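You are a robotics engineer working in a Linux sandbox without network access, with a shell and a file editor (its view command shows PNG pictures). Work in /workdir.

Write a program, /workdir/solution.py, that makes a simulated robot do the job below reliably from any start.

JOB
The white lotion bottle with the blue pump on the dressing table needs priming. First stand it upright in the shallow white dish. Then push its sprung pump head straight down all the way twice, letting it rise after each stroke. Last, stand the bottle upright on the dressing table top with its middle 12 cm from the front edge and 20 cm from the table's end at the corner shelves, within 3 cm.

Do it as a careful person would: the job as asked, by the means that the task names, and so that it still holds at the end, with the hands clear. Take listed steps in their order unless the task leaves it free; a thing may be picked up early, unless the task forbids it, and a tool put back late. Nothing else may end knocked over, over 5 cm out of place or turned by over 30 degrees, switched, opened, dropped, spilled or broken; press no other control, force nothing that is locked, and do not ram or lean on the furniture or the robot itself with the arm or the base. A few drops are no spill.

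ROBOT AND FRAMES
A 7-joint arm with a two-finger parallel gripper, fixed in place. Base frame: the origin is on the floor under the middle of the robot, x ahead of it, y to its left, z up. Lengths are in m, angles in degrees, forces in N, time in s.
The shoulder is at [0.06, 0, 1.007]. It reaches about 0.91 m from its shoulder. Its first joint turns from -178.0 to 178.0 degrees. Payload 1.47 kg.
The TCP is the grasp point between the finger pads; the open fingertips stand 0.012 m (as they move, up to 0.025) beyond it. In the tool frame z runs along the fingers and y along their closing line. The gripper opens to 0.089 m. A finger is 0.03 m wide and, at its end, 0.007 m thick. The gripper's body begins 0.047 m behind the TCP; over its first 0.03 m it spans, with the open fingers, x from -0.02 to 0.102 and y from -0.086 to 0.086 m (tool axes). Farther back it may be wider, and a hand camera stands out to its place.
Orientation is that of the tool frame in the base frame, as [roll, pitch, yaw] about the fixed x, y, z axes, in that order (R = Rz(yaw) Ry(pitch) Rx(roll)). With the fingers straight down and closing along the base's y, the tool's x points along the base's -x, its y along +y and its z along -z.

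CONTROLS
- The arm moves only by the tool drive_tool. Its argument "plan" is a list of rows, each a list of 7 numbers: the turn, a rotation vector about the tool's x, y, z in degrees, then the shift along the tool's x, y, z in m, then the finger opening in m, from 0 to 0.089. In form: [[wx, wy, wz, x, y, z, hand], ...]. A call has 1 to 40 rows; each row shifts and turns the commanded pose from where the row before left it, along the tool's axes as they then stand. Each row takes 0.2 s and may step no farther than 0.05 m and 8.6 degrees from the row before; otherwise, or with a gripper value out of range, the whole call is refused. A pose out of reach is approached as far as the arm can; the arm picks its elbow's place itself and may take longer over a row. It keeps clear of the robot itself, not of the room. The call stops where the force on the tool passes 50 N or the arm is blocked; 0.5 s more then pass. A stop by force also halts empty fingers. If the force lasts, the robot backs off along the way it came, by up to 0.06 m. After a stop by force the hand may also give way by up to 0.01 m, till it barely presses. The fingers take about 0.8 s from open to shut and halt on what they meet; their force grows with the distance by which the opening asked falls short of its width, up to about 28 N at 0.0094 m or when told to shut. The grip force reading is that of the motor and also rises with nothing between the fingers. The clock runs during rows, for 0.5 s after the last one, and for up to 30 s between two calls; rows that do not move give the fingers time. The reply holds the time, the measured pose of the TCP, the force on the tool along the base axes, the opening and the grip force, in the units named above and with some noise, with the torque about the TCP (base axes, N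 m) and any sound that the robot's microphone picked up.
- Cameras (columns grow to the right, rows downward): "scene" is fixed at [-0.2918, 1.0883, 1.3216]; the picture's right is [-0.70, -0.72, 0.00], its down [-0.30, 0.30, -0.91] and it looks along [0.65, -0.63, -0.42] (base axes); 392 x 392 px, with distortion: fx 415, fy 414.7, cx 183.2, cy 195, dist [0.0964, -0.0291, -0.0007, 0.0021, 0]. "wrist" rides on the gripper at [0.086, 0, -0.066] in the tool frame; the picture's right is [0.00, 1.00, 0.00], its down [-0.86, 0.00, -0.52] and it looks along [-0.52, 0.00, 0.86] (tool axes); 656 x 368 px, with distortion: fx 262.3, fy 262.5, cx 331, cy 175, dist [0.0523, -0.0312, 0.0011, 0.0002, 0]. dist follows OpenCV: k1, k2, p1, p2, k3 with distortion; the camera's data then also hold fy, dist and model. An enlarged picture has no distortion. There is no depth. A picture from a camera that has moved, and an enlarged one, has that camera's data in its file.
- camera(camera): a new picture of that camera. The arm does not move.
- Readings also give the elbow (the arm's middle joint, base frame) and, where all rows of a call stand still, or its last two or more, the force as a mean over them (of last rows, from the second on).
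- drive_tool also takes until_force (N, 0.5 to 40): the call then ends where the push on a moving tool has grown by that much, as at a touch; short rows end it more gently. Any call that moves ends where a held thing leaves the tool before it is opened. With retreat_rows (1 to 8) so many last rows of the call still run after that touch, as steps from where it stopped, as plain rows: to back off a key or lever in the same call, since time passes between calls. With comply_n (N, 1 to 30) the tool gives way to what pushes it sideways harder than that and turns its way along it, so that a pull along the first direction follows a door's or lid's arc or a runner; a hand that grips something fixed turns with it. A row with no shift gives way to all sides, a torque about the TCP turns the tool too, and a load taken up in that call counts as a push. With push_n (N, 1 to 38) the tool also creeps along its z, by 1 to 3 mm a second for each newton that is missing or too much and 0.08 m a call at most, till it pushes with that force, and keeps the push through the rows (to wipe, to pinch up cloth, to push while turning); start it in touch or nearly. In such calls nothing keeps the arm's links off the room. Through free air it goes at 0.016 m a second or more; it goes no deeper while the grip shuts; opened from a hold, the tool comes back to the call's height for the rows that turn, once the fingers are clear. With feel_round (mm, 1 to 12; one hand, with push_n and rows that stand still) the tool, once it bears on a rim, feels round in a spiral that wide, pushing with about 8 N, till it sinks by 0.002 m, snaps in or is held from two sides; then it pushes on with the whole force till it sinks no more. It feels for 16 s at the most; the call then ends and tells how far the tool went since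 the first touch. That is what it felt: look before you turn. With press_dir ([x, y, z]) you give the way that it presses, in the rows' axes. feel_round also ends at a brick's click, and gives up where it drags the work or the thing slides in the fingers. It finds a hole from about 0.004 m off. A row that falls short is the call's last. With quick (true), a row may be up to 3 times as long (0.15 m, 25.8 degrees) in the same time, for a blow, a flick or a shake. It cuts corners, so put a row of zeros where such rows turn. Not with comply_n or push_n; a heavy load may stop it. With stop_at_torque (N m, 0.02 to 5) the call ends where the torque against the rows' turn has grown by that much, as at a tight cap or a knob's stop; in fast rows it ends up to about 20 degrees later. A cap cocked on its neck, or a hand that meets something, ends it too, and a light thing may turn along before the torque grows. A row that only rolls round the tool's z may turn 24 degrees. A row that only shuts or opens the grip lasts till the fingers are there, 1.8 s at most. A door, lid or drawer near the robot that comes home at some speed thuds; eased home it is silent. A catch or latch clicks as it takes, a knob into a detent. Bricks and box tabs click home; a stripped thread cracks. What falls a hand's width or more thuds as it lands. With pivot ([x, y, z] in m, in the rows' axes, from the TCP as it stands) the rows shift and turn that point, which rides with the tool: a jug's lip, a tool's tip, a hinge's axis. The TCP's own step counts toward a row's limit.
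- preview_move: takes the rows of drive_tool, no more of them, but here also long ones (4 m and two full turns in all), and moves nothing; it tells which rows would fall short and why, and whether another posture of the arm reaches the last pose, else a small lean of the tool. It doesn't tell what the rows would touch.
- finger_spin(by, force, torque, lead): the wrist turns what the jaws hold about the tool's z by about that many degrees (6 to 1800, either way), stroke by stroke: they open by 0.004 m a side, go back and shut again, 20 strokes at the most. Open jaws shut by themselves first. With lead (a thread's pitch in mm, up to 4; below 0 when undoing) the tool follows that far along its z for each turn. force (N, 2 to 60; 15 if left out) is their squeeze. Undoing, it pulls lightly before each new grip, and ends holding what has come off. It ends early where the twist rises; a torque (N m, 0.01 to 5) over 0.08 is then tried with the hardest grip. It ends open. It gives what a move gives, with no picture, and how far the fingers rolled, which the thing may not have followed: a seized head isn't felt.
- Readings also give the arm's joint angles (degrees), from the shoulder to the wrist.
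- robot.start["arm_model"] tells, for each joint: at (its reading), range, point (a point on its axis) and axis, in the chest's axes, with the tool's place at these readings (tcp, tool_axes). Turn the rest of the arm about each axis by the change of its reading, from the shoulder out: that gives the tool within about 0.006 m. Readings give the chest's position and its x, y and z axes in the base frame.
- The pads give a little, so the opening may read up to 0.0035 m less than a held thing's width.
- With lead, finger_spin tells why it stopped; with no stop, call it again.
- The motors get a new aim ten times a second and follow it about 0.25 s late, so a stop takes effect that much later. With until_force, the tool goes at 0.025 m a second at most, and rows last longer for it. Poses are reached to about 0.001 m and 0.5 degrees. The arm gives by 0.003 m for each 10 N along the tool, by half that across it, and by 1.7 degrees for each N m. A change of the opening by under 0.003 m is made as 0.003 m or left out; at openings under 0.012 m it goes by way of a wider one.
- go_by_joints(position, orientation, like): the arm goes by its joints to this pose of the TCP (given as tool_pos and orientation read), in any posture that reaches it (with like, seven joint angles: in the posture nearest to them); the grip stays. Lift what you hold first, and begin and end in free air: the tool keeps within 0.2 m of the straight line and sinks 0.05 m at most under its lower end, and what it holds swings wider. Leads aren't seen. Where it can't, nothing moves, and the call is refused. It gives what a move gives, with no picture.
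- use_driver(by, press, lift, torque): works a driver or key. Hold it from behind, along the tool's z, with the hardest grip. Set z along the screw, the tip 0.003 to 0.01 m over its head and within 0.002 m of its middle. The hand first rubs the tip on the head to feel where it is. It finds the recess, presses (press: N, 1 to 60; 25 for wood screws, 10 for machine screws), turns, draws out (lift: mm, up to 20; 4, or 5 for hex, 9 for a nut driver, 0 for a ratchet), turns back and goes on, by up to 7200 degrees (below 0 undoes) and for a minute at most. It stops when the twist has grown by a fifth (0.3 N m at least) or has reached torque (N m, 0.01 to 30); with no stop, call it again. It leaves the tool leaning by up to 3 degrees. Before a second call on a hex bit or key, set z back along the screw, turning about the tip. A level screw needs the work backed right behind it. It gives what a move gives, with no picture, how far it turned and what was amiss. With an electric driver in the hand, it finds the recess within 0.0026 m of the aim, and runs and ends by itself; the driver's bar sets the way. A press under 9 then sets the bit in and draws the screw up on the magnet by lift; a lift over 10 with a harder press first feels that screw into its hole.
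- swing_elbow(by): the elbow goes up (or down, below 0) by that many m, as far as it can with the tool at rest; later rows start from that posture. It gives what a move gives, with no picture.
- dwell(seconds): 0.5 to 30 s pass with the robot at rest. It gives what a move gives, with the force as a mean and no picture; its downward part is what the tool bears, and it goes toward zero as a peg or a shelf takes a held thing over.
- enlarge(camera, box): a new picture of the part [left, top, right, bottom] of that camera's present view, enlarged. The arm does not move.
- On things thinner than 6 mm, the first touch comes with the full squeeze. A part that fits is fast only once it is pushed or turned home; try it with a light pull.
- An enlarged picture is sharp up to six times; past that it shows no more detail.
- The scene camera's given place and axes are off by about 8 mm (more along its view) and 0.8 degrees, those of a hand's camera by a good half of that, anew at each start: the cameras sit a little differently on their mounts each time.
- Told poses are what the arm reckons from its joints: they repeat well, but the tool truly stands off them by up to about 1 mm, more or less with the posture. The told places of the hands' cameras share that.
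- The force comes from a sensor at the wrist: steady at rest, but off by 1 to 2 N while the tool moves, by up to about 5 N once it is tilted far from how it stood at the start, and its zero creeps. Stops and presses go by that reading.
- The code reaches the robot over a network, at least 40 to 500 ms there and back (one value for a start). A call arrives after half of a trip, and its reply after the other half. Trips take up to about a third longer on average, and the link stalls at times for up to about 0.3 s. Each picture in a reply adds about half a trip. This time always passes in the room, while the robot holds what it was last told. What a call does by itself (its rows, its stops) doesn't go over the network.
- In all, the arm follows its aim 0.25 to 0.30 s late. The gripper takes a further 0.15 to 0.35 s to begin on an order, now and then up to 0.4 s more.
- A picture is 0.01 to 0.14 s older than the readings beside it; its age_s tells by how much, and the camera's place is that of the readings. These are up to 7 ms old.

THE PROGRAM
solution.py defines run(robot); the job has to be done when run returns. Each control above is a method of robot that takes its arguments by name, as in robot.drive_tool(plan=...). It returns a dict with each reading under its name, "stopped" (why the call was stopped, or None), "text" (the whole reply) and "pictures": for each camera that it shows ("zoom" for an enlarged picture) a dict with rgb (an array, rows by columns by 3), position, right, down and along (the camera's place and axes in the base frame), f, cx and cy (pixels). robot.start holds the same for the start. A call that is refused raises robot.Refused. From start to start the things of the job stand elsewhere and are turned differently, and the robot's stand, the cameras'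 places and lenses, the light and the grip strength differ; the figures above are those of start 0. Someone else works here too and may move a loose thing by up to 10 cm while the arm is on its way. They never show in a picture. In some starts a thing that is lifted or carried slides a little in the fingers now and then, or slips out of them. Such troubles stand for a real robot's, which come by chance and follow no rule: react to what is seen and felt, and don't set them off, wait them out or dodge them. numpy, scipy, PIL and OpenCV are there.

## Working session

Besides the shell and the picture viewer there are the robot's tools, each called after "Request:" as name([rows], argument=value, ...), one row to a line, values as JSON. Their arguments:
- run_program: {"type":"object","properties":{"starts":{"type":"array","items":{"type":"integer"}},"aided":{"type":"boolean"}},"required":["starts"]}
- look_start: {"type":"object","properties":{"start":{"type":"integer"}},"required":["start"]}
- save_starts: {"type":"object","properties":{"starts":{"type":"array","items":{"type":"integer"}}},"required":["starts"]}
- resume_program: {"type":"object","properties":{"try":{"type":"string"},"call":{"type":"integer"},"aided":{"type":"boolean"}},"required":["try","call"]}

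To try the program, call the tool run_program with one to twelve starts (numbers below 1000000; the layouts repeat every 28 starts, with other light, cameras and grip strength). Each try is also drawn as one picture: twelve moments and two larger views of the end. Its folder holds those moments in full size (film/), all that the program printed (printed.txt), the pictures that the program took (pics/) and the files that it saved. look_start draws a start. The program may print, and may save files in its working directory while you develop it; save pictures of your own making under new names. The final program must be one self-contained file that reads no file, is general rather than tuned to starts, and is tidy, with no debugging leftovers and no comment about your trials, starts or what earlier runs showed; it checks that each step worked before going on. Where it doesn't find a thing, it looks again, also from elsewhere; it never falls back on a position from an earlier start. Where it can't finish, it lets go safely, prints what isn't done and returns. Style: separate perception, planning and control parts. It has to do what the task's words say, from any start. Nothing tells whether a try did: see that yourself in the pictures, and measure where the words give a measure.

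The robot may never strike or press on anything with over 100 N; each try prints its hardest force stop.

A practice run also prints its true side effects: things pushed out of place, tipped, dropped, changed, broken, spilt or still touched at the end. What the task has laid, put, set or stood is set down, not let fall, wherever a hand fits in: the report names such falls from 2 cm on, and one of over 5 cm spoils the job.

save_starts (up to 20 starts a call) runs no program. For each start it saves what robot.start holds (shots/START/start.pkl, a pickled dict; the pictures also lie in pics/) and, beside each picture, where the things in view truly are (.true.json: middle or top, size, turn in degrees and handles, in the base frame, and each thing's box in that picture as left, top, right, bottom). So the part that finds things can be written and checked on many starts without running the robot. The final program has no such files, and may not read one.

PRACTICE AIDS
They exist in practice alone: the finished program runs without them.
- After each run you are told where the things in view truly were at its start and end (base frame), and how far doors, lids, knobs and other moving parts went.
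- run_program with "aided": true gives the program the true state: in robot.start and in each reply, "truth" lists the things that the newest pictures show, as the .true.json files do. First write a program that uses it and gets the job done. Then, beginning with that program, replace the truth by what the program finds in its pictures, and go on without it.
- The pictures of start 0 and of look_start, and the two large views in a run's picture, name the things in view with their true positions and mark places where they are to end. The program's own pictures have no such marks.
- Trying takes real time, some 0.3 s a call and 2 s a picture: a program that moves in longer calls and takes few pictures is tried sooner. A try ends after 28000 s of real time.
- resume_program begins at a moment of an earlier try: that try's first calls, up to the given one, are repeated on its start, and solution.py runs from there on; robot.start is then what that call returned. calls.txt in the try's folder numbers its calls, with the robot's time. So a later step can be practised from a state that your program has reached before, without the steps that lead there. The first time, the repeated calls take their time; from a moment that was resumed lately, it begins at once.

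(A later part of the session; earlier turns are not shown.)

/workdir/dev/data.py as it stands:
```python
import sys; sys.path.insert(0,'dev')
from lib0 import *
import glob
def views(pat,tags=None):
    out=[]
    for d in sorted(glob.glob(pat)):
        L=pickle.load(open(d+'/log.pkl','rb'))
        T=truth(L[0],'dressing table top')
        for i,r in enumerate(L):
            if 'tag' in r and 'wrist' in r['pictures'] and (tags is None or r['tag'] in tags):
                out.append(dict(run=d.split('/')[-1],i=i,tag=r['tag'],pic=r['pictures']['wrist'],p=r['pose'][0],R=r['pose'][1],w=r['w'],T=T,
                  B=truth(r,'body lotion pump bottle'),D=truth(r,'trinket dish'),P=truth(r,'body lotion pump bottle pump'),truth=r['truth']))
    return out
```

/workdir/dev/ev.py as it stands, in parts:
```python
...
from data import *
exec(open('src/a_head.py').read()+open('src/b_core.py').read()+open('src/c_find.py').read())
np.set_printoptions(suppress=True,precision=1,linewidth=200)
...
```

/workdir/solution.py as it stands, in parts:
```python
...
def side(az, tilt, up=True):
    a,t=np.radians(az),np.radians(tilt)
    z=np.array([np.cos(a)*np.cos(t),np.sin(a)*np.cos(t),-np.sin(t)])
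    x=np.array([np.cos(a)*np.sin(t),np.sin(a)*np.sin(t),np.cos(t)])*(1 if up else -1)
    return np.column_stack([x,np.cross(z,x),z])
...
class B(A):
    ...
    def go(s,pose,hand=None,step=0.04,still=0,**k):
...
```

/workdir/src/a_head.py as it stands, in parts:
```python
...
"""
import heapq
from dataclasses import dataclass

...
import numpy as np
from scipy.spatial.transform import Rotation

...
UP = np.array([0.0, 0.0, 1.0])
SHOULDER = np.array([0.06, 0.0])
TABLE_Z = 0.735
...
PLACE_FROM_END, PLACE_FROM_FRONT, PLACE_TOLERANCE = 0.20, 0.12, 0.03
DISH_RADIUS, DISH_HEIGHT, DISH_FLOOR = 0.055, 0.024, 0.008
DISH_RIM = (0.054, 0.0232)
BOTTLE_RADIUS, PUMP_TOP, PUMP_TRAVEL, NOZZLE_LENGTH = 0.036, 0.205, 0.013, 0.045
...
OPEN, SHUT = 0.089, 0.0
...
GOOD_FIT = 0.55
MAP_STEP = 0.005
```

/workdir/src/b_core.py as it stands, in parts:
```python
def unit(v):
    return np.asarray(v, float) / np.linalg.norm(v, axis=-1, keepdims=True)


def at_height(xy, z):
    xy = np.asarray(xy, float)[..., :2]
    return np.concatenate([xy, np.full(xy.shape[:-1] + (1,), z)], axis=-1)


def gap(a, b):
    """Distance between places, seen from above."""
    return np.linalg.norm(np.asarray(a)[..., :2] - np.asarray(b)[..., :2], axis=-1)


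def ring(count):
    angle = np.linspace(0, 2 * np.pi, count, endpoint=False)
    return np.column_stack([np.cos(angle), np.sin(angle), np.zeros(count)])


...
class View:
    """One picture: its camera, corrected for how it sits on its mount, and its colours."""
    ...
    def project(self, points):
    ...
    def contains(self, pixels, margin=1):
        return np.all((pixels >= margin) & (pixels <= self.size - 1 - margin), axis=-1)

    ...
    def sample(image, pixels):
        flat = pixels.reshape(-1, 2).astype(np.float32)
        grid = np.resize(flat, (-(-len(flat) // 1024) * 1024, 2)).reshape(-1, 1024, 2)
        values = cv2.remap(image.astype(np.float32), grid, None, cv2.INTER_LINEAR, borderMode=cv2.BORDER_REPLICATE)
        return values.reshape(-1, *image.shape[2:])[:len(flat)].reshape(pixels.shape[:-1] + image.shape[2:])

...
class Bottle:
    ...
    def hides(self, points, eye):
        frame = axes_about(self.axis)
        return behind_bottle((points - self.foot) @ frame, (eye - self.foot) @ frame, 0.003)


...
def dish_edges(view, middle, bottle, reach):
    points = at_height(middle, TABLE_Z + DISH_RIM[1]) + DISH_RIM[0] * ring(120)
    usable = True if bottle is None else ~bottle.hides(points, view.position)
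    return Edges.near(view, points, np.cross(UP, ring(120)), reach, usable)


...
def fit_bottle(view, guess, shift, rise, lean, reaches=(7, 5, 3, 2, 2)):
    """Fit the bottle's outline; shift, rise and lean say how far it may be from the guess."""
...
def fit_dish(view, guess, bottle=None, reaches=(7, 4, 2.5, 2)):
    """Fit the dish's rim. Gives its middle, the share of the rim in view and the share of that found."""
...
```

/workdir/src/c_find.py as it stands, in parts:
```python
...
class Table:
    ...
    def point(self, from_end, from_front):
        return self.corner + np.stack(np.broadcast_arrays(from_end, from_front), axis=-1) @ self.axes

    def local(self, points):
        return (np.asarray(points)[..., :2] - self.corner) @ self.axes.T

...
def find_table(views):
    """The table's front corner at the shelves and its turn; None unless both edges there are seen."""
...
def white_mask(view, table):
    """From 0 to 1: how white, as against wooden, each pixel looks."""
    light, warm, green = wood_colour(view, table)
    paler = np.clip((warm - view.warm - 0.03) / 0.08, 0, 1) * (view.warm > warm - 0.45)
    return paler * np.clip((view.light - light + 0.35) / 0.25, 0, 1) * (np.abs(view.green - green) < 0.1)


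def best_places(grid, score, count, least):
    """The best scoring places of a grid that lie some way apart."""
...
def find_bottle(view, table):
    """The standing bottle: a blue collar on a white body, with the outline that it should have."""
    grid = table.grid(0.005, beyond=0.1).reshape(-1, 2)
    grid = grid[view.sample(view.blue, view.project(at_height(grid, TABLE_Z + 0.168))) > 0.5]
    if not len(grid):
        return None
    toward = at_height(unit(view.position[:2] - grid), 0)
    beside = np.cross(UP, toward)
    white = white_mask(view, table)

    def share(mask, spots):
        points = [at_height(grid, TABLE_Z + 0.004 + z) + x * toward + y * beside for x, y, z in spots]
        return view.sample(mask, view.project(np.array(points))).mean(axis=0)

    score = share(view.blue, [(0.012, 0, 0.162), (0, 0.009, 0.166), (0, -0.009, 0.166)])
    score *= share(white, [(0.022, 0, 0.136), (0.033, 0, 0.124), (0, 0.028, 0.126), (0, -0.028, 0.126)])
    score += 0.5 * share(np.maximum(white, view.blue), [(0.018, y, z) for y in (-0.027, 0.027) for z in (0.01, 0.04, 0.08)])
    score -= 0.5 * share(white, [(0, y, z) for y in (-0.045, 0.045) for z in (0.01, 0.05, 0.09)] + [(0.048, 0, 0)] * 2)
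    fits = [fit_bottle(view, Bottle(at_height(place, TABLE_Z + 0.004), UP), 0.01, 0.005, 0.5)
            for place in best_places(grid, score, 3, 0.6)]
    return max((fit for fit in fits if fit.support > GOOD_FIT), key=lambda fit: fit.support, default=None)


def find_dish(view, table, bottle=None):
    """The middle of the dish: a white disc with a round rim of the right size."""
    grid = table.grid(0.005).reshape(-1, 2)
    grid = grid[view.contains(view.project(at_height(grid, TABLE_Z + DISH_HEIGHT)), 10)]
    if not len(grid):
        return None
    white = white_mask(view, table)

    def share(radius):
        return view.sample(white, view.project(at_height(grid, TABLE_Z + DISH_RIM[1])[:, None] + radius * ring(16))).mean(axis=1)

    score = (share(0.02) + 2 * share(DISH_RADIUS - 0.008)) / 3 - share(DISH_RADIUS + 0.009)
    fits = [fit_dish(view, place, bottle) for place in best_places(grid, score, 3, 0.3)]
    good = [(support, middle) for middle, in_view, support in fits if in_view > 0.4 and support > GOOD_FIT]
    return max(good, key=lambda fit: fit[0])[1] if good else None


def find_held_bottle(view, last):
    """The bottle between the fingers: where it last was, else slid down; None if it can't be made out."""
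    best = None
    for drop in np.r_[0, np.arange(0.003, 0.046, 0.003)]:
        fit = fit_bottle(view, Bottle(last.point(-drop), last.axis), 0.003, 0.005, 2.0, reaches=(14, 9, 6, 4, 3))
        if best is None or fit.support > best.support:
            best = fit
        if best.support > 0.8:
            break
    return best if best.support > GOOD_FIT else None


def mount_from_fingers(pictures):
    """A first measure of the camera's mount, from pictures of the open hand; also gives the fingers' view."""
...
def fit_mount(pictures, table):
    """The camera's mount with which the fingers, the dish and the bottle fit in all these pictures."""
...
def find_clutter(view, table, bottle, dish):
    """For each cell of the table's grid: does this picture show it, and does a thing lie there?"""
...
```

```bash
cd /workdir && python3 - <<'E'
s=open('src/a_head.py').read()
s=s.replace("import heapq\n","").replace("from scipy.spatial","from scipy.sparse import coo_matrix\nfrom scipy.sparse.csgraph import dijkstra\nfrom scipy.spatial")
open('src/a_head.py','w').write(s)
s=open('src/c_find.py').read()
a=s.index("def find_dish(");b=s.index("def find_held_bottle")
s=s[:a]+'''def find_dish(view, table, bottle):
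    """The middle of the dish: a white disc, or the rim round the bottle's foot, of the right size."""
    grid = table.grid(0.005).reshape(-1, 2)
    grid = grid[view.contains(view.project(at_height(grid, TABLE_Z + DISH_HEIGHT)), 10)]
    if not len(grid):
        return None
    white = white_mask(view, table)

    def share(radius):
        return view.sample(white, view.project(at_height(grid, TABLE_Z + DISH_RIM[1])[:, None] + radius * ring(16))).mean(axis=1)

    score = (share(0.02) + 2 * share(DISH_RADIUS - 0.008)) / 3 - share(DISH_RADIUS + 0.009)
    guesses = best_places(grid, score, 4, 0.25) + ([] if bottle is None else [bottle.foot])
    fits = [fit_dish(view, guess, bottle) for guess in guesses]
    good = [(support, middle) for middle, in_view, support in fits if in_view > 0.4 and support > 0.8]
    return max(good, key=lambda fit: fit[0])[1] if good else None


'''+s[b:]
s=s.replace('''    fits = [fit_bottle(view, Bottle(at_height(place, TABLE_Z + 0.004), UP), 0.01, 0.005, 0.5)
            for place in best_places(grid, score, 3, 0.6)]
    return max((fit for fit in fits if fit.support > GOOD_FIT), key=lambda fit: fit.support, default=None)
''','''    guesses = [Bottle(at_height(place, TABLE_Z + 0.004), UP) for place in best_places(grid, score, 3, 0.6)]
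    for lean, reaches in ((0.5, (7, 5, 3, 2, 2)), (6.0, (14, 10, 7, 5, 3, 2, 2))):
        fits = [fit_bottle(view, guess, 0.01, 0.005, lean, reaches) for guess in guesses]
        best = max(fits, key=lambda fit: fit.support, default=None)
        if best is not None and best.support > 0.68:
            return best
    return None
''')
s+='''

class Scene:
    """What the pictures have shown so far: the table, the bottle, the dish and what else lies about."""

    def __init__(self, table, mount):
        self.table, self.mount = table, mount
        self.bottle = self.dish = None
        self.cells = table.grid(MAP_STEP)
        self.taken = np.zeros(self.cells.shape[:2], bool)

    def view(self, picture):
        return View(picture, self.mount)

    def see(self, picture):
        """Take in a picture of the table with the hand open; gives the bottle and the dish that it shows."""
        view = self.view(picture)
        bottle = find_bottle(view, self.table)
        self.bottle = self.bottle if bottle is None else bottle
        dish = find_dish(view, self.table, self.bottle)
        self.dish = self.dish if dish is None else dish
        shown, taken = find_clutter(view, self.table, self.bottle, self.dish)
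        self.taken[shown] = taken[shown]
        if bottle is not None:
            self.taken[gap(self.cells, bottle.foot) < BOTTLE_RADIUS + 0.008] = False
        if dish is not None:
            self.taken[gap(self.cells, dish) < DISH_RADIUS + 0.008] = False
        return {"bottle": None if bottle is None else bottle.foot[:2], "dish": dish}

    def place_of(self, thing):
        if thing == "dish":
            return self.dish
        return None if self.bottle is None else self.bottle.foot[:2]

    def dish_has_moved(self, view, bottle):
        middle, in_view, support = fit_dish(view, self.dish, bottle)
        return in_view > 0.15 and (support < 0.45 or gap(middle, self.dish) > 0.005)

    def in_dish(self, place, within=0.01):
        return self.dish is not None and gap(place, self.dish) < within

    def floor_at(self, place):
        return TABLE_Z + (DISH_FLOOR if self.in_dish(place, 0.02) else 0)
'''
open('src/c_find.py','w').write(s)
s=open('src/b_core.py').read()
s=s.replace('''    usable = True if bottle is None else ~bottle.hides(points, view.position)
''','''    usable = view.sample(view.near_blue, view.project(points)) < 0.5
    if bottle is not None:
        usable &= ~bottle.hides(points, view.position)
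''')
open('src/b_core.py','w').write(s)
E
cat > src/d_plan.py <<'E'


# ======================================================================================
# Planning
# ======================================================================================

REACH = (0.58, 0.865)
GRIP_HEIGHT, GRIP_BACK, HAND_TILT = 0.087, 0.004, 15.0
CARRY_HEIGHT = 0.037
LONG_STEP, SHORT_STEP = 0.06, 0.024
# The lower edge of the shut fingertips lies so far ahead of and under the TCP.
TIP_AHEAD, TIP_UNDER = 0.0203, 0.021


@dataclass
class Pose:
    position: np.ndarray
    axes: np.ndarray

    def shifted(self, shift):
        return Pose(self.position + shift, self.axes)

    def carry(self, bottle):
        """A bottle given in this frame, in the base frame."""
        return Bottle(self.position + self.axes @ bottle.foot, self.axes @ bottle.axis)

    def grip_on(self, bottle):
        """A bottle given in the base frame, in this frame."""
        return Bottle((bottle.foot - self.position) @ self.axes, bottle.axis @ self.axes)


def outward(place):
    return at_height(unit(np.asarray(place)[:2] - SHOULDER), 0)


def facing(place, back, z, tilt=HAND_TILT):
    """The hand points from the shoulder at a place, from so far back, with its camera on top."""
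    ahead, (c, s) = outward(place), (np.cos(np.radians(tilt)), np.sin(np.radians(tilt)))
    nearest = np.interp(z - TABLE_Z, [0.1, 0.27, 0.4], [0.50, 0.44, 0.42])
    back = min(back, max(gap(place, SHOULDER) - nearest, 0.07))
    x, fingers = s * ahead + c * UP, c * ahead - s * UP
    return Pose(at_height(place, z) - back * ahead, np.column_stack([x, np.cross(fingers, x), fingers]))


def sweep_poses():
    """High looks round the robot, for finding the table."""
    bearings = np.radians([20, 55, -15, 90, -50])
    return [facing(SHOULDER + 0.8 * np.array([np.cos(b), np.sin(b)]), 0.38, TABLE_Z + 0.40) for b in bearings]


def overview_pose(table):
    return facing(table.point(0.34, 0.20), 0.33, TABLE_Z + 0.38, tilt=20)


def look_pose(place):
    return facing(place, 0.16, TABLE_Z + 0.27)


def search_places(table, last):
    """Where to look for a thing: where it last was, to either side of that, then all over the table."""
    places = [] if last is None else [last + side * np.cross(UP, outward(last))[:2] for side in (0, -0.11, 0.11)]
    return places + [table.point(*spot) for spot in ((0.65, 0.22), (0.45, 0.3), (0.2, 0.25), (0.3, 0.08), (0.6, 0.08))]


def holding(grip, foot):
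    """The hand's pose with which the held bottle is upright, with its foot at this point."""
    axes = facing(foot, 0, 0).axes
    axes = Rotation.from_rotvec(np.cross(axes @ grip.axis, UP)).as_matrix() @ axes
    return Pose(foot - axes @ grip.foot, axes)


def grip_is_sound(grip):
    """Whether the fingers still hold the straight part of the bottle, about as they took it."""
    height = -grip.foot @ grip.axis
    tilt = np.degrees(np.arccos(np.clip(grip.axis @ [np.cos(np.radians(HAND_TILT)), 0, -np.sin(np.radians(HAND_TILT))], -1, 1)))
    return height < 0.113 and np.linalg.norm(grip.point(height)) < 0.013 and tilt < 5.0


def pressing(bottle, depth):
    """The shut fingertips so far under the top of the pump at rest; the arm's give is allowed for."""
    return facing(bottle.foot, TIP_AHEAD + 0.08 * max(depth, 0), TABLE_Z + DISH_FLOOR + PUMP_TOP + TIP_UNDER - depth)


def bottoming_force(force, depth):
    """A force that is sure to press the pump home, from what its spring gave at a small depth."""
    return float(np.clip(1.15 * force * PUMP_TRAVEL / max(depth, 0.002) + 7, 12, 44))


class Ground:
    """Where on the table the bottle has room, and the ways between such places."""

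    def __init__(self, scene):
        self.scene, self.cells = scene, scene.cells
        clutter = MAP_STEP * cv2.distanceTransform((~scene.taken).astype(np.uint8), cv2.DIST_L2, 5)
        self.room = np.minimum(clutter, gap(self.cells, scene.dish) - DISH_RADIUS) - BOTTLE_RADIUS
        reach = gap(self.cells, SHOULDER)
        self.allowed = (scene.table.local(self.cells).min(axis=-1) > 0.045) & (reach > REACH[0]) & (reach < REACH[1])
        self.cost = 1 + 3 * np.clip(1 - self.room / 0.035, 0, 1) + 25 * (self.room < 0.008) + 60 * ~self.allowed

    def index(self, place):
        return np.argmin(gap(self.cells, place))

    def room_at(self, place):
        return self.room.flat[self.index(place)]

    def nearest_free(self, place, room):
        """The place itself if the bottle has that much room there, else the nearest that gives it."""
        free = self.allowed & (self.room >= room)
        if free.flat[self.index(place)] or not free.any():
            return np.asarray(place)[:2]
        return self.cells[free][np.argmin(gap(self.cells[free], place))]

    def final_place(self):
        """The place asked for, shifted within its tolerance if something lies close by."""
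        asked = self.scene.table.point(PLACE_FROM_END, PLACE_FROM_FRONT)
        shifted = (self.nearest_free(asked, room) for room in (0.012, 0.006, 0.002))
        return next((place for place in shifted if gap(place, asked) < 0.6 * PLACE_TOLERANCE), None)

    def spread_from(self, start):
        number = np.arange(self.cost.size).reshape(self.cost.shape)
        rows, columns = self.cost.shape
        links = []
        for down, right in ((0, 1), (1, 0), (1, 1), (1, -1), (1, 2), (2, 1), (1, -2), (2, -1)):
            first = number[:rows - down, max(0, -right):columns - max(0, right)].ravel()
            second = first + down * columns + right
            links.append((first, second, np.hypot(down, right) * MAP_STEP * (self.cost.flat[first] + self.cost.flat[second]) / 2))
        first, second, cost = map(np.concatenate, zip(*links))
        graph = coo_matrix((cost, (first, second)), shape=(number.size,) * 2).tocsr()
        return dijkstra(graph, directed=False, indices=self.index(start), return_predecessors=True)

    def stops_along(self, before, goal):
        """Stops on the cheapest way to the goal; they lie closer together where the way passes over things."""
        way = [self.index(goal)]
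        while before[way[-1]] >= 0:
            way.append(before[way[-1]])
        points, room = self.cells.reshape(-1, 2)[way[::-1]], self.room.flat[way[::-1]]
        stops, last = [], 0
        for i in range(1, len(points) - 1):
            if gap(points[last], points[i + 1]) > (LONG_STEP if room[last:i + 2].min() > 0.006 else SHORT_STEP):
                stops.append(points[i])
                last = i
        return stops + [goal]

    def route(self, start, goal):
        return self.stops_along(self.spread_from(start)[1], goal)

    def route_into_dish(self, start):
        """Round other things to a spot from which the camera sees the dish past the bottle, then straight in."""
        dish, (cost, before) = self.scene.dish, self.spread_from(start)
        spots = dish + 0.115 * ring(36)[:, :2]
        off_best = np.abs(np.degrees(np.arccos(np.clip(unit(dish - spots) @ outward(dish)[:2], -1, 1))) - 70)
        cells = [self.index(spot) for spot in spots]
        crowded = (self.room.flat[cells] < 0.008) | ~self.allowed.flat[cells]
        spot = spots[np.argmin(cost[cells] + 0.004 * off_best + 0.5 * (off_best > 30) + 2.0 * crowded)]
        shares = np.array([0.3, 0.5, 0.68, 0.84, 1.0])
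        return self.stops_along(before, spot) + list(spot + shares[:, None] * (dish - spot))
E
cat > src/e_ctrl.py <<'E'


# ======================================================================================
# Control
# ======================================================================================

class Unfinished(Exception):
    """A step that can't be done."""


class Arm:
    """Moves the hand and keeps track of its commanded pose, on which the robot's rows act."""

    def __init__(self, robot):
        self.robot, self.reading, self.opening = robot, robot.start, OPEN
        self.aim = self.measured

    @property
    def measured(self):
        axes = Rotation.from_euler("xyz", self.reading["orientation"], degrees=True).as_matrix()
        return Pose(np.array(self.reading["tool_pos"], float), axes)

    @property
    def lift_force(self):
        return self.reading["contact_force"][2]

    @property
    def grips_bottle(self):
        return self.opening == SHUT and abs(self.reading["grip_width"] - 2 * BOTTLE_RADIUS) < 0.007

    def picture(self):
        return self.robot.camera(camera="wrist")["pictures"]["wrist"]

    def swing_to(self, pose):
        """Go by the joints, into the posture with the elbow up and the hand's camera on top."""
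        bearing = np.degrees(np.arctan2(pose.axes[1, 2], pose.axes[0, 2]))
        orientation = Rotation.from_matrix(pose.axes).as_euler("xyz", degrees=True)
        self.reading = self.robot.go_by_joints(position=pose.position.tolist(), orientation=orientation.tolist(),
                                               like=[float(bearing), -30, 0, 150, 0, -15, 0])
        self.aim = self.measured if self.reading["stopped"] else pose

    def rows(self, start, end, step):
        turn = Rotation.from_matrix(start.axes.T @ end.axes).as_rotvec()
        shift = end.position - start.position
        count = max(1, int(np.ceil(max(np.linalg.norm(shift) / step, np.degrees(np.linalg.norm(turn)) / 7))))
        frames = [start.axes @ Rotation.from_rotvec(turn * i / count).as_matrix() for i in range(count)]
        return [[*np.degrees(turn / count).tolist(), *(shift / count @ frame).tolist(), self.opening] for frame in frames]

    def move(self, *poses, step=0.035, settle=0, opening=None, loaded=False, **stops):
        """Go straight through these poses; False if the move was cut short. loaded: the arm will give way."""
        self.opening = self.opening if opening is None else opening
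        rest, plan = [[0.0] * 6 + [self.opening]], []
        for start, end in zip((self.aim,) + poses, poses):
            plan += (rest if plan else []) + self.rows(start, end, step)
        plan += rest * settle
        for first in range(0, len(plan), 40):
            self.reading = self.robot.drive_tool(plan=plan[first:first + 40], **stops)
            if self.reading["stopped"]:
                self.aim = self.measured
                return False
        self.aim = poses[-1]
        turned = Rotation.from_matrix(self.measured.axes.T @ self.aim.axes).magnitude()
        if not loaded and (np.linalg.norm(self.measured.position - self.aim.position) > 0.003 or turned > np.radians(1.2)):
            self.aim = self.measured
        return True

    def set_fingers(self, opening):
        self.move(self.aim, opening=opening, loaded=True)

    def touch_down(self, pose, force):
        """Go slowly toward the pose till the push has grown by this force; True if it did."""
        return not self.move(pose, step=0.003, loaded=True, until_force=force)
E
cat > src/f_job.py <<'E'


# ======================================================================================
# The job
# ======================================================================================

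STEPS = ["stand the bottle in the dish", "first pump stroke", "second pump stroke", "stand the bottle at its place"]
TRIES = 7


class Job:
    def __init__(self, robot):
        self.arm = Arm(robot)
        self.scene = None
        self.grip = None          # the held bottle in the hand's frame, as last seen
        self.grip_seen = False    # False: the bottle has slid and the grip is a guess
        self.done = 0

    def work(self):
        self.survey()
        steps = [lambda: self.bring_bottle(to_dish=True), self.pump, self.pump, lambda: self.bring_bottle(to_dish=False)]
        for name, step in zip(STEPS, steps):
            step()
            self.done += 1
            print("Done:", name)

    def stand_clear(self):
        """After a failure: set down what is held and take the open hand back and up."""
        if self.grip is not None:
            self.put_down()
        elif self.scene is not None:
            self.back_off()

    # ---- looking ----

    def survey(self):
        """Find the table, the dish and the bottle, and measure the camera's mount on them."""
        pictures, table = [], None
        for pose in sweep_poses():
            if pictures:
                self.arm.move(pose)
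            else:
                self.arm.swing_to(pose)
            pictures.append(self.arm.picture())
            if len(pictures) > 1 and (table := find_table([View(picture) for picture in pictures])):
                break
        if table is None:
            raise Unfinished("the dressing table wasn't found")
        self.arm.move(overview_pose(table))
        pictures.append(self.arm.picture())
        high_pictures = list(pictures)
        self.scene = Scene(table, mount_from_fingers(pictures)[0])
        for picture in pictures:
            self.scene.see(picture)
        pictures += [self.look_for("dish"), self.look_for("bottle")]
        mount = fit_mount(pictures, table)
        rough, self.scene = self.scene, Scene(find_table([View(picture, mount) for picture in high_pictures]) or table, mount)
        self.scene.bottle, self.scene.dish = rough.bottle, rough.dish
        for picture in pictures:
            self.scene.see(picture)

    def look_at(self, place):
        self.arm.move(look_pose(place), opening=OPEN)
        picture = self.arm.picture()
        return picture, self.scene.see(picture)

    def look_for(self, thing):
        """Look from one place after another till the thing is seen from near by; gives that picture."""
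        for place in search_places(self.scene.table, self.scene.place_of(thing)):
            picture, seen = self.look_at(place)
            if seen[thing] is not None and gap(seen[thing], place) > 0.13:
                picture, seen = self.look_at(seen[thing])
            if seen[thing] is not None:
                return picture
        raise Unfinished(f"the {thing} wasn't found" + (" standing on the table" if thing == "bottle" else ""))

    def stands_at(self, to_dish):
        """Look whether the bottle stands upright where it should."""
        scene = self.scene
        view = scene.view(self.look_for("bottle"))
        upright = fit_bottle(view, scene.bottle, 0.003, 0.003, 2.0).lean < 4
        if not to_dish:
            off = gap(scene.bottle.foot, scene.table.point(PLACE_FROM_END, PLACE_FROM_FRONT))
            return upright and off < 0.75 * PLACE_TOLERANCE and abs(scene.bottle.foot[2] - TABLE_Z) < 0.005
        middle, _, support = fit_dish(view, scene.bottle.foot, scene.bottle)
        return upright and support > GOOD_FIT and gap(middle, scene.bottle.foot) < 0.008

    # ---- moving the bottle ----

    def bring_bottle(self, to_dish):
        scene = self.scene
        for _ in range(TRIES):
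            if to_dish or not scene.in_dish(scene.bottle.foot):
                self.look_for("dish")
            if not to_dish:
                self.look_at(scene.table.point(PLACE_FROM_END, PLACE_FROM_FRONT))
                if Ground(scene).final_place() is None:
                    self.look_for("dish")
                    continue
            if self.pick_up():
                ground, start = Ground(scene), scene.bottle.foot[:2]
                stops = ground.route_into_dish(start) if to_dish else ground.route(start, ground.final_place())
                self.carry([start] + stops, watch_dish=to_dish)
                self.put_down()
            if self.stands_at(to_dish):
                return
        raise Unfinished("the bottle couldn't be stood there")

    def pick_up(self):
        """Close in on the bottle, looking again on the way, and grip it from the side."""
        arm, scene = self.arm, self.scene
        arm.move(look_pose(scene.bottle.foot), opening=OPEN)
        for back, height in ((0.14, 0.15), (0.075, 0.10)):
            for _ in range(3):
                expected = scene.bottle.foot
                arm.move(facing(expected, back, scene.floor_at(expected) + height))
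                view = scene.view(arm.picture())
                bottle = fit_bottle(view, scene.bottle, 0.005, 0.003, 1.0, reaches=(10, 7, 5, 3, 2))
                bottle = bottle if bottle.support > 0.68 else find_bottle(view, scene.table)
                if bottle is not None:
                    scene.bottle = bottle
                if bottle is None or gap(bottle.foot, expected) > 0.03:
                    print("The bottle isn't where it was; looking again.")
                    self.back_off()
                    return False
                if gap(bottle.foot, expected) < 0.008:
                    break
        middle = scene.bottle.point(GRIP_HEIGHT)
        if gap(middle, SHOULDER) > REACH[1] + 0.03:
            raise Unfinished("the bottle is out of reach")
        if arm.move(facing(middle, GRIP_BACK, scene.floor_at(middle) + GRIP_HEIGHT), step=0.015):
            arm.set_fingers(SHUT)
        if not arm.grips_bottle:
            print("The fingers didn't close on the bottle; looking again.")
            self.back_off()
            return False
        self.grip = arm.aim.grip_on(scene.bottle)
        self.check_grip()
        return True

    def check_grip(self):
        """See how the bottle now sits in the fingers; gives the view."""
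        view = self.scene.view(self.arm.picture())
        expected = self.arm.aim.carry(self.grip)
        bottle = find_held_bottle(view, expected)
        if bottle is not None:
            self.grip = self.arm.aim.grip_on(bottle)
            if self.grip_seen and expected.foot[2] - bottle.foot[2] > 0.004:
                print(f"The bottle slid by {1000 * (expected.foot[2] - bottle.foot[2]):.0f} mm in the fingers.")
        elif self.grip_seen:
            print("The bottle has shifted in the fingers, and the camera can't tell how.")
            self.grip = Bottle(self.grip.point(-min(0.026, max(expected.foot[2] - TABLE_Z, 0))), self.grip.axis)
        self.grip_seen = bottle is not None
        return view

    @property
    def held(self):
        return self.arm.aim.carry(self.grip)

    def hover(self, place):
        """Bring the bottle's foot straight up to carrying height, then over the place."""
        lifted, there = (holding(self.grip, at_height(spot, TABLE_Z + CARRY_HEIGHT)) for spot in (self.held.foot, place))
        poses = (lifted, there) if self.held.foot[2] < TABLE_Z + CARRY_HEIGHT - 0.002 else (there,)
        return self.arm.move(*poses, step=0.011, settle=1) and self.arm.grips_bottle

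    def carry(self, stops, watch_dish):
        """Carry the bottle low from stop to stop, and give up at the first sign of trouble."""
        ground = Ground(self.scene)
        for stop in stops:
            if not self.hover(stop):
                return
            view = self.check_grip()
            over_something = ground.room_at(stop) < 0 and not self.scene.in_dish(stop)
            if not self.grip_seen or not grip_is_sound(self.grip):
                return
            if over_something and self.held.foot[2] < TABLE_Z + DISH_HEIGHT + 0.001:
                print("The bottle's foot may have touched something.")
                return
            if watch_dish and self.scene.dish_has_moved(view, self.held):
                print("The dish isn't where it was.")
                return

    def put_down(self):
        """Stand the bottle here if it can stand here, else on the nearest free place, and let go."""
        arm, scene = self.arm, self.scene
        for attempt in range(3):
            if not arm.grips_bottle:
                print("The bottle has slipped out of the fingers.")
                break
            ground, place = Ground(scene), self.held.foot[:2]
            if attempt == 0 and scene.in_dish(place, 0.008):
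                place = scene.dish
            elif ground.room_at(place) < 0:
                place = ground.nearest_free(place, 0.025)
                self.hover(place)
                self.check_grip()
            if self.lower(place):
                break
            print("The bottle met something above the surface; trying another place.")
            scene.taken[gap(scene.cells, place) < 0.02] = True
        scene.bottle = Bottle(at_height(self.held.foot, scene.floor_at(self.held.foot)), UP)
        self.grip, self.grip_seen = None, False
        self.back_off()

    def lower(self, place):
        """Lower the bottle till it bears; True if its foot is then down on the surface."""
        floor = self.scene.floor_at(place)
        above = holding(self.grip, at_height(place, self.held.foot[2]))
        if self.held.foot[2] > floor + 0.003:
            self.arm.move(above, step=0.011)
        beyond = 0.016 if self.grip_seen else 0.04
        self.arm.touch_down(self.arm.aim.shifted((floor - beyond - self.held.foot[2]) * UP), 4.0)
        self.check_grip()
        return not self.grip_seen or self.held.foot[2] < floor + 0.0045

    def back_off(self):
        """Open the hand, draw it straight back and only then raise it."""
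        arm = self.arm
        if arm.opening != OPEN:
            arm.set_fingers(OPEN)
        if arm.aim.position[2] < TABLE_Z + 0.26:
            ahead = outward(arm.aim.position)
            back = arm.aim.shifted(-np.clip(gap(arm.aim.position, SHOULDER) - 0.49, 0, 0.09) * ahead)
            arm.move(back, step=0.02)
            arm.move(facing(back.position + 0.1 * ahead, 0.14, TABLE_Z + 0.27))

    # ---- pumping ----

    def pump(self):
        """One full stroke with the shut fingertips, after which the head has to rise again."""
        for extra in (0.0, 6.0, 12.0):
            depth = self.press(extra)
            print(f"The pump was pressed {1000 * depth:.0f} mm deep.")
            if not self.stands_at(to_dish=True):
                self.bring_bottle(to_dish=True)
            self.wait_for_head()
            if depth > PUMP_TRAVEL - 0.0005:
                return
        raise Unfinished("the pump doesn't go all the way down")

    def press(self, extra):
        """Press the pump till it bottoms and lift off again; gives how deep the fingertips got."""
        arm, bottle = self.arm, self.scene.bottle
        touch = pressing(bottle, 0).position[2]
        arm.set_fingers(SHUT)
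        arm.move(pressing(bottle, -0.025), pressing(bottle, -0.008), step=0.025, settle=3)
        unloaded = arm.lift_force
        arm.move(pressing(bottle, 0.015), step=0.004, settle=2, loaded=True)
        force, depth = arm.lift_force - unloaded, touch - arm.measured.position[2]
        bottomed = False
        if force > 0.7:
            bottomed = arm.touch_down(pressing(bottle, 0.075), float(np.clip(bottoming_force(force, depth) + extra - force, 4, 38)))
        # The stop leaves the commanded pose at the deepest point reached; off the pump, the hand follows it again.
        rise = 0.035 if bottomed or force <= 0.7 else 0.095
        arm.move(arm.aim.shifted(rise * UP), step=0.012, settle=2)
        return touch - (arm.measured.position[2] - rise) if bottomed else 0.0

    def wait_for_head(self):
        """Look whether the pump's head is back at its full height."""
        for _ in range(4):
            view = self.scene.view(self.arm.picture())
            if view.sample(view.blue, view.project(self.scene.bottle.point(PUMP_TOP - 0.004)[None]))[0] > 0.5:
                return
            self.arm.robot.dwell(seconds=2)
        raise Unfinished("the pump's head doesn't rise")


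def run(robot):
    job = Job(robot)
    try:
        job.work()
    except (Unfinished, robot.Refused) as trouble:
        print(f"Stopped: {trouble}. Not done: {'; '.join(STEPS[job.done:])}.")
        job.stand_clear()
E
cat > dev/wrap.py <<'E'


# ---------------- DEV ONLY
import pickle as _pk, builtins as _bi
_run = run
_log = open('log.txt', 'w')
def print(*a):
    _bi.print(*a); _bi.print('>>>', *a, file=_log, flush=True)
def _p(*a): _bi.print(*a, file=_log, flush=True)
np.set_printoptions(precision=4, suppress=True, linewidth=200)
class _R:
    def __init__(s, r): s.r = r; s.start = r.start; s.Refused = r.Refused; s.n = 0
    def __getattr__(s, k):
        f = getattr(s.r, k)
        def g(**kw):
            r = f(**kw); s.n += 1
            if 'tool_pos' in r:
                _p(s.n, k, len(kw.get('plan', [])), 't', r['t'], r['tool_pos'], r['orientation'], 'F', r['contact_force'], 'w', r['grip_width'], r['grip_force'], 'q', r['joint angles'], (r['stopped'] or '')[:150], [l for l in r['text'].split('\n') if 'sound' in l or 'hear' in l or 'thud' in l])
            else:
                _p(s.n, k, [(t['name'][-6:], t.get('centre'), t.get('tilt')) for t in r.get('truth', []) if t['name'].startswith(('body', 'trinket')) and 'tilt' in t])
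            return r
        return g
def _trace(owner, name, show):
    f = owner[name] if isinstance(owner, dict) else getattr(owner, name)
    def g(*a, **k):
        r = f(*a, **k); _p('   ', name, show(r, *a)); return r
    if isinstance(owner, dict): owner[name] = g
    else: setattr(owner, name, g)
_b = lambda b: None if b is None else (b.point(0.0885), round(b.lean, 1), round(b.support, 2))
_trace(globals(), 'find_held_bottle', lambda r, *a: _b(r))
_trace(globals(), 'fit_mount', lambda r, *a: r)
_trace(globals(), 'bottoming_force', lambda r, *a: (r, a))
_trace(Scene, 'see', lambda r, s, p: (_b(s.bottle) if r['bottle'] is not None else None, r['dish']))
_trace(Scene, 'dish_has_moved', lambda r, s, v, b: (r, [np.round(x, 4) for x in fit_dish(v, s.dish, b)]))
_trace(Job, 'stands_at', lambda r, s, *a: (r, s.scene.table.point(0.2, 0.12)))
_trace(Job, 'pick_up', lambda r, s, *a: (r, _b(s.scene.bottle)))
def run(robot): _run(_R(robot))
E
cat > dev/build.sh <<'E'
cd /workdir; cat src/a_head.py src/b_core.py src/c_find.py src/d_plan.py src/e_ctrl.py src/f_job.py | cat -s | python3 -c "
import sys,re
s=sys.stdin.read()
s=re.sub(r'\n\n(?=(@dataclass\n|class |def |# =====+\n# ))','\n\n\n',s)
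sys.stdout.write(s)" > dev/clean.py
if [ "$1" = dev ]; then cat dev/clean.py dev/wrap.py > solution.py; else cp dev/clean.py solution.py; fi
python3 -c "import ast;ast.parse(open('/workdir/solution.py').read())"
E
bash dev/build.sh dev; wc solution.py; python3 -m pyflakes dev/clean.py 2>&1 | head
cat > dev/rt.py <<'E'
import sys; sys.path.insert(0,'dev')
from data import *
import time
exec(open('dev/clean.py').read())
M=pickle.load(open('dev/mounts.pkl','rb'));ims=[]
for run_ in sorted(M):
    V=views('runs/'+run_);tag={}
    for v in V: tag.setdefault(v['tag'],v)
    tb=find_table([View(tag[k]['pic'],M[run_]) for k in('first','survey')]);sc=Scene(tb,M[run_]);t0=time.time()
    for t in('first','survey','goal','dish','bottle'): sc.see(tag[t]['pic'])
    t1=time.time();g=Ground(sc);r1=g.route_into_dish(sc.bottle.foot[:2]);r2=g.route(sc.dish,g.final_place());print(run_,t1-t0,time.time()-t1,len(r1),len(r2))
    im=np.where(sc.taken,0,np.where(g.allowed,255,170)).astype(np.uint8)
    im=cv2.cvtColor(cv2.resize(im,None,fx=3,fy=3,interpolation=0),cv2.COLOR_GRAY2BGR);px=lambda p:tuple((tb.local(p)/MAP_STEP*3).astype(int))
    for p,r in((sc.bottle.foot,.036),(sc.dish,.055),(g.final_place(),.036)): cv2.circle(im,px(p),int(r/MAP_STEP*3),(0,0,255))
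    for p in r1: cv2.circle(im,px(p),3,(255,0,0),-1)
    for p in r2: cv2.circle(im,px(p),3,(0,160,0),-1)
    ims.append(cv2.copyMakeBorder(im[::-1],2,2,2,2,0))
ims+= [ims[0]*0]*2
cv2.imwrite('dev/m.png',np.vstack([np.hstack(ims[i:i+3]) for i in range(0,12,3)]))
E
python3 dev/rt.py
```

```text
 1128  6233 54666 solution.py
python3.13: No module named pyflakes
009_start1 0.7392110824584961 0.03815460205078125 9 10
009_start10 0.8251216411590576 0.03473234176635742 7 7
009_start2 0.7712733745574951 0.03401589393615723 8 8
009_start3 0.6898961067199707 0.031423330307006836 6 10
009_start4 0.8473067283630371 0.03276848793029785 8 6
009_start5 0.745570182800293 0.029509782791137695 8 9
009_start6 0.6957519054412842 0.03415036201477051 6 11
009_start7 0.7402713298797607 0.03183412551879883 7 7
009_start8 0.8970739841461182 0.03275251388549805 7 8
009_start9 0.7788338661193848 0.033239126205444336 6 11
```

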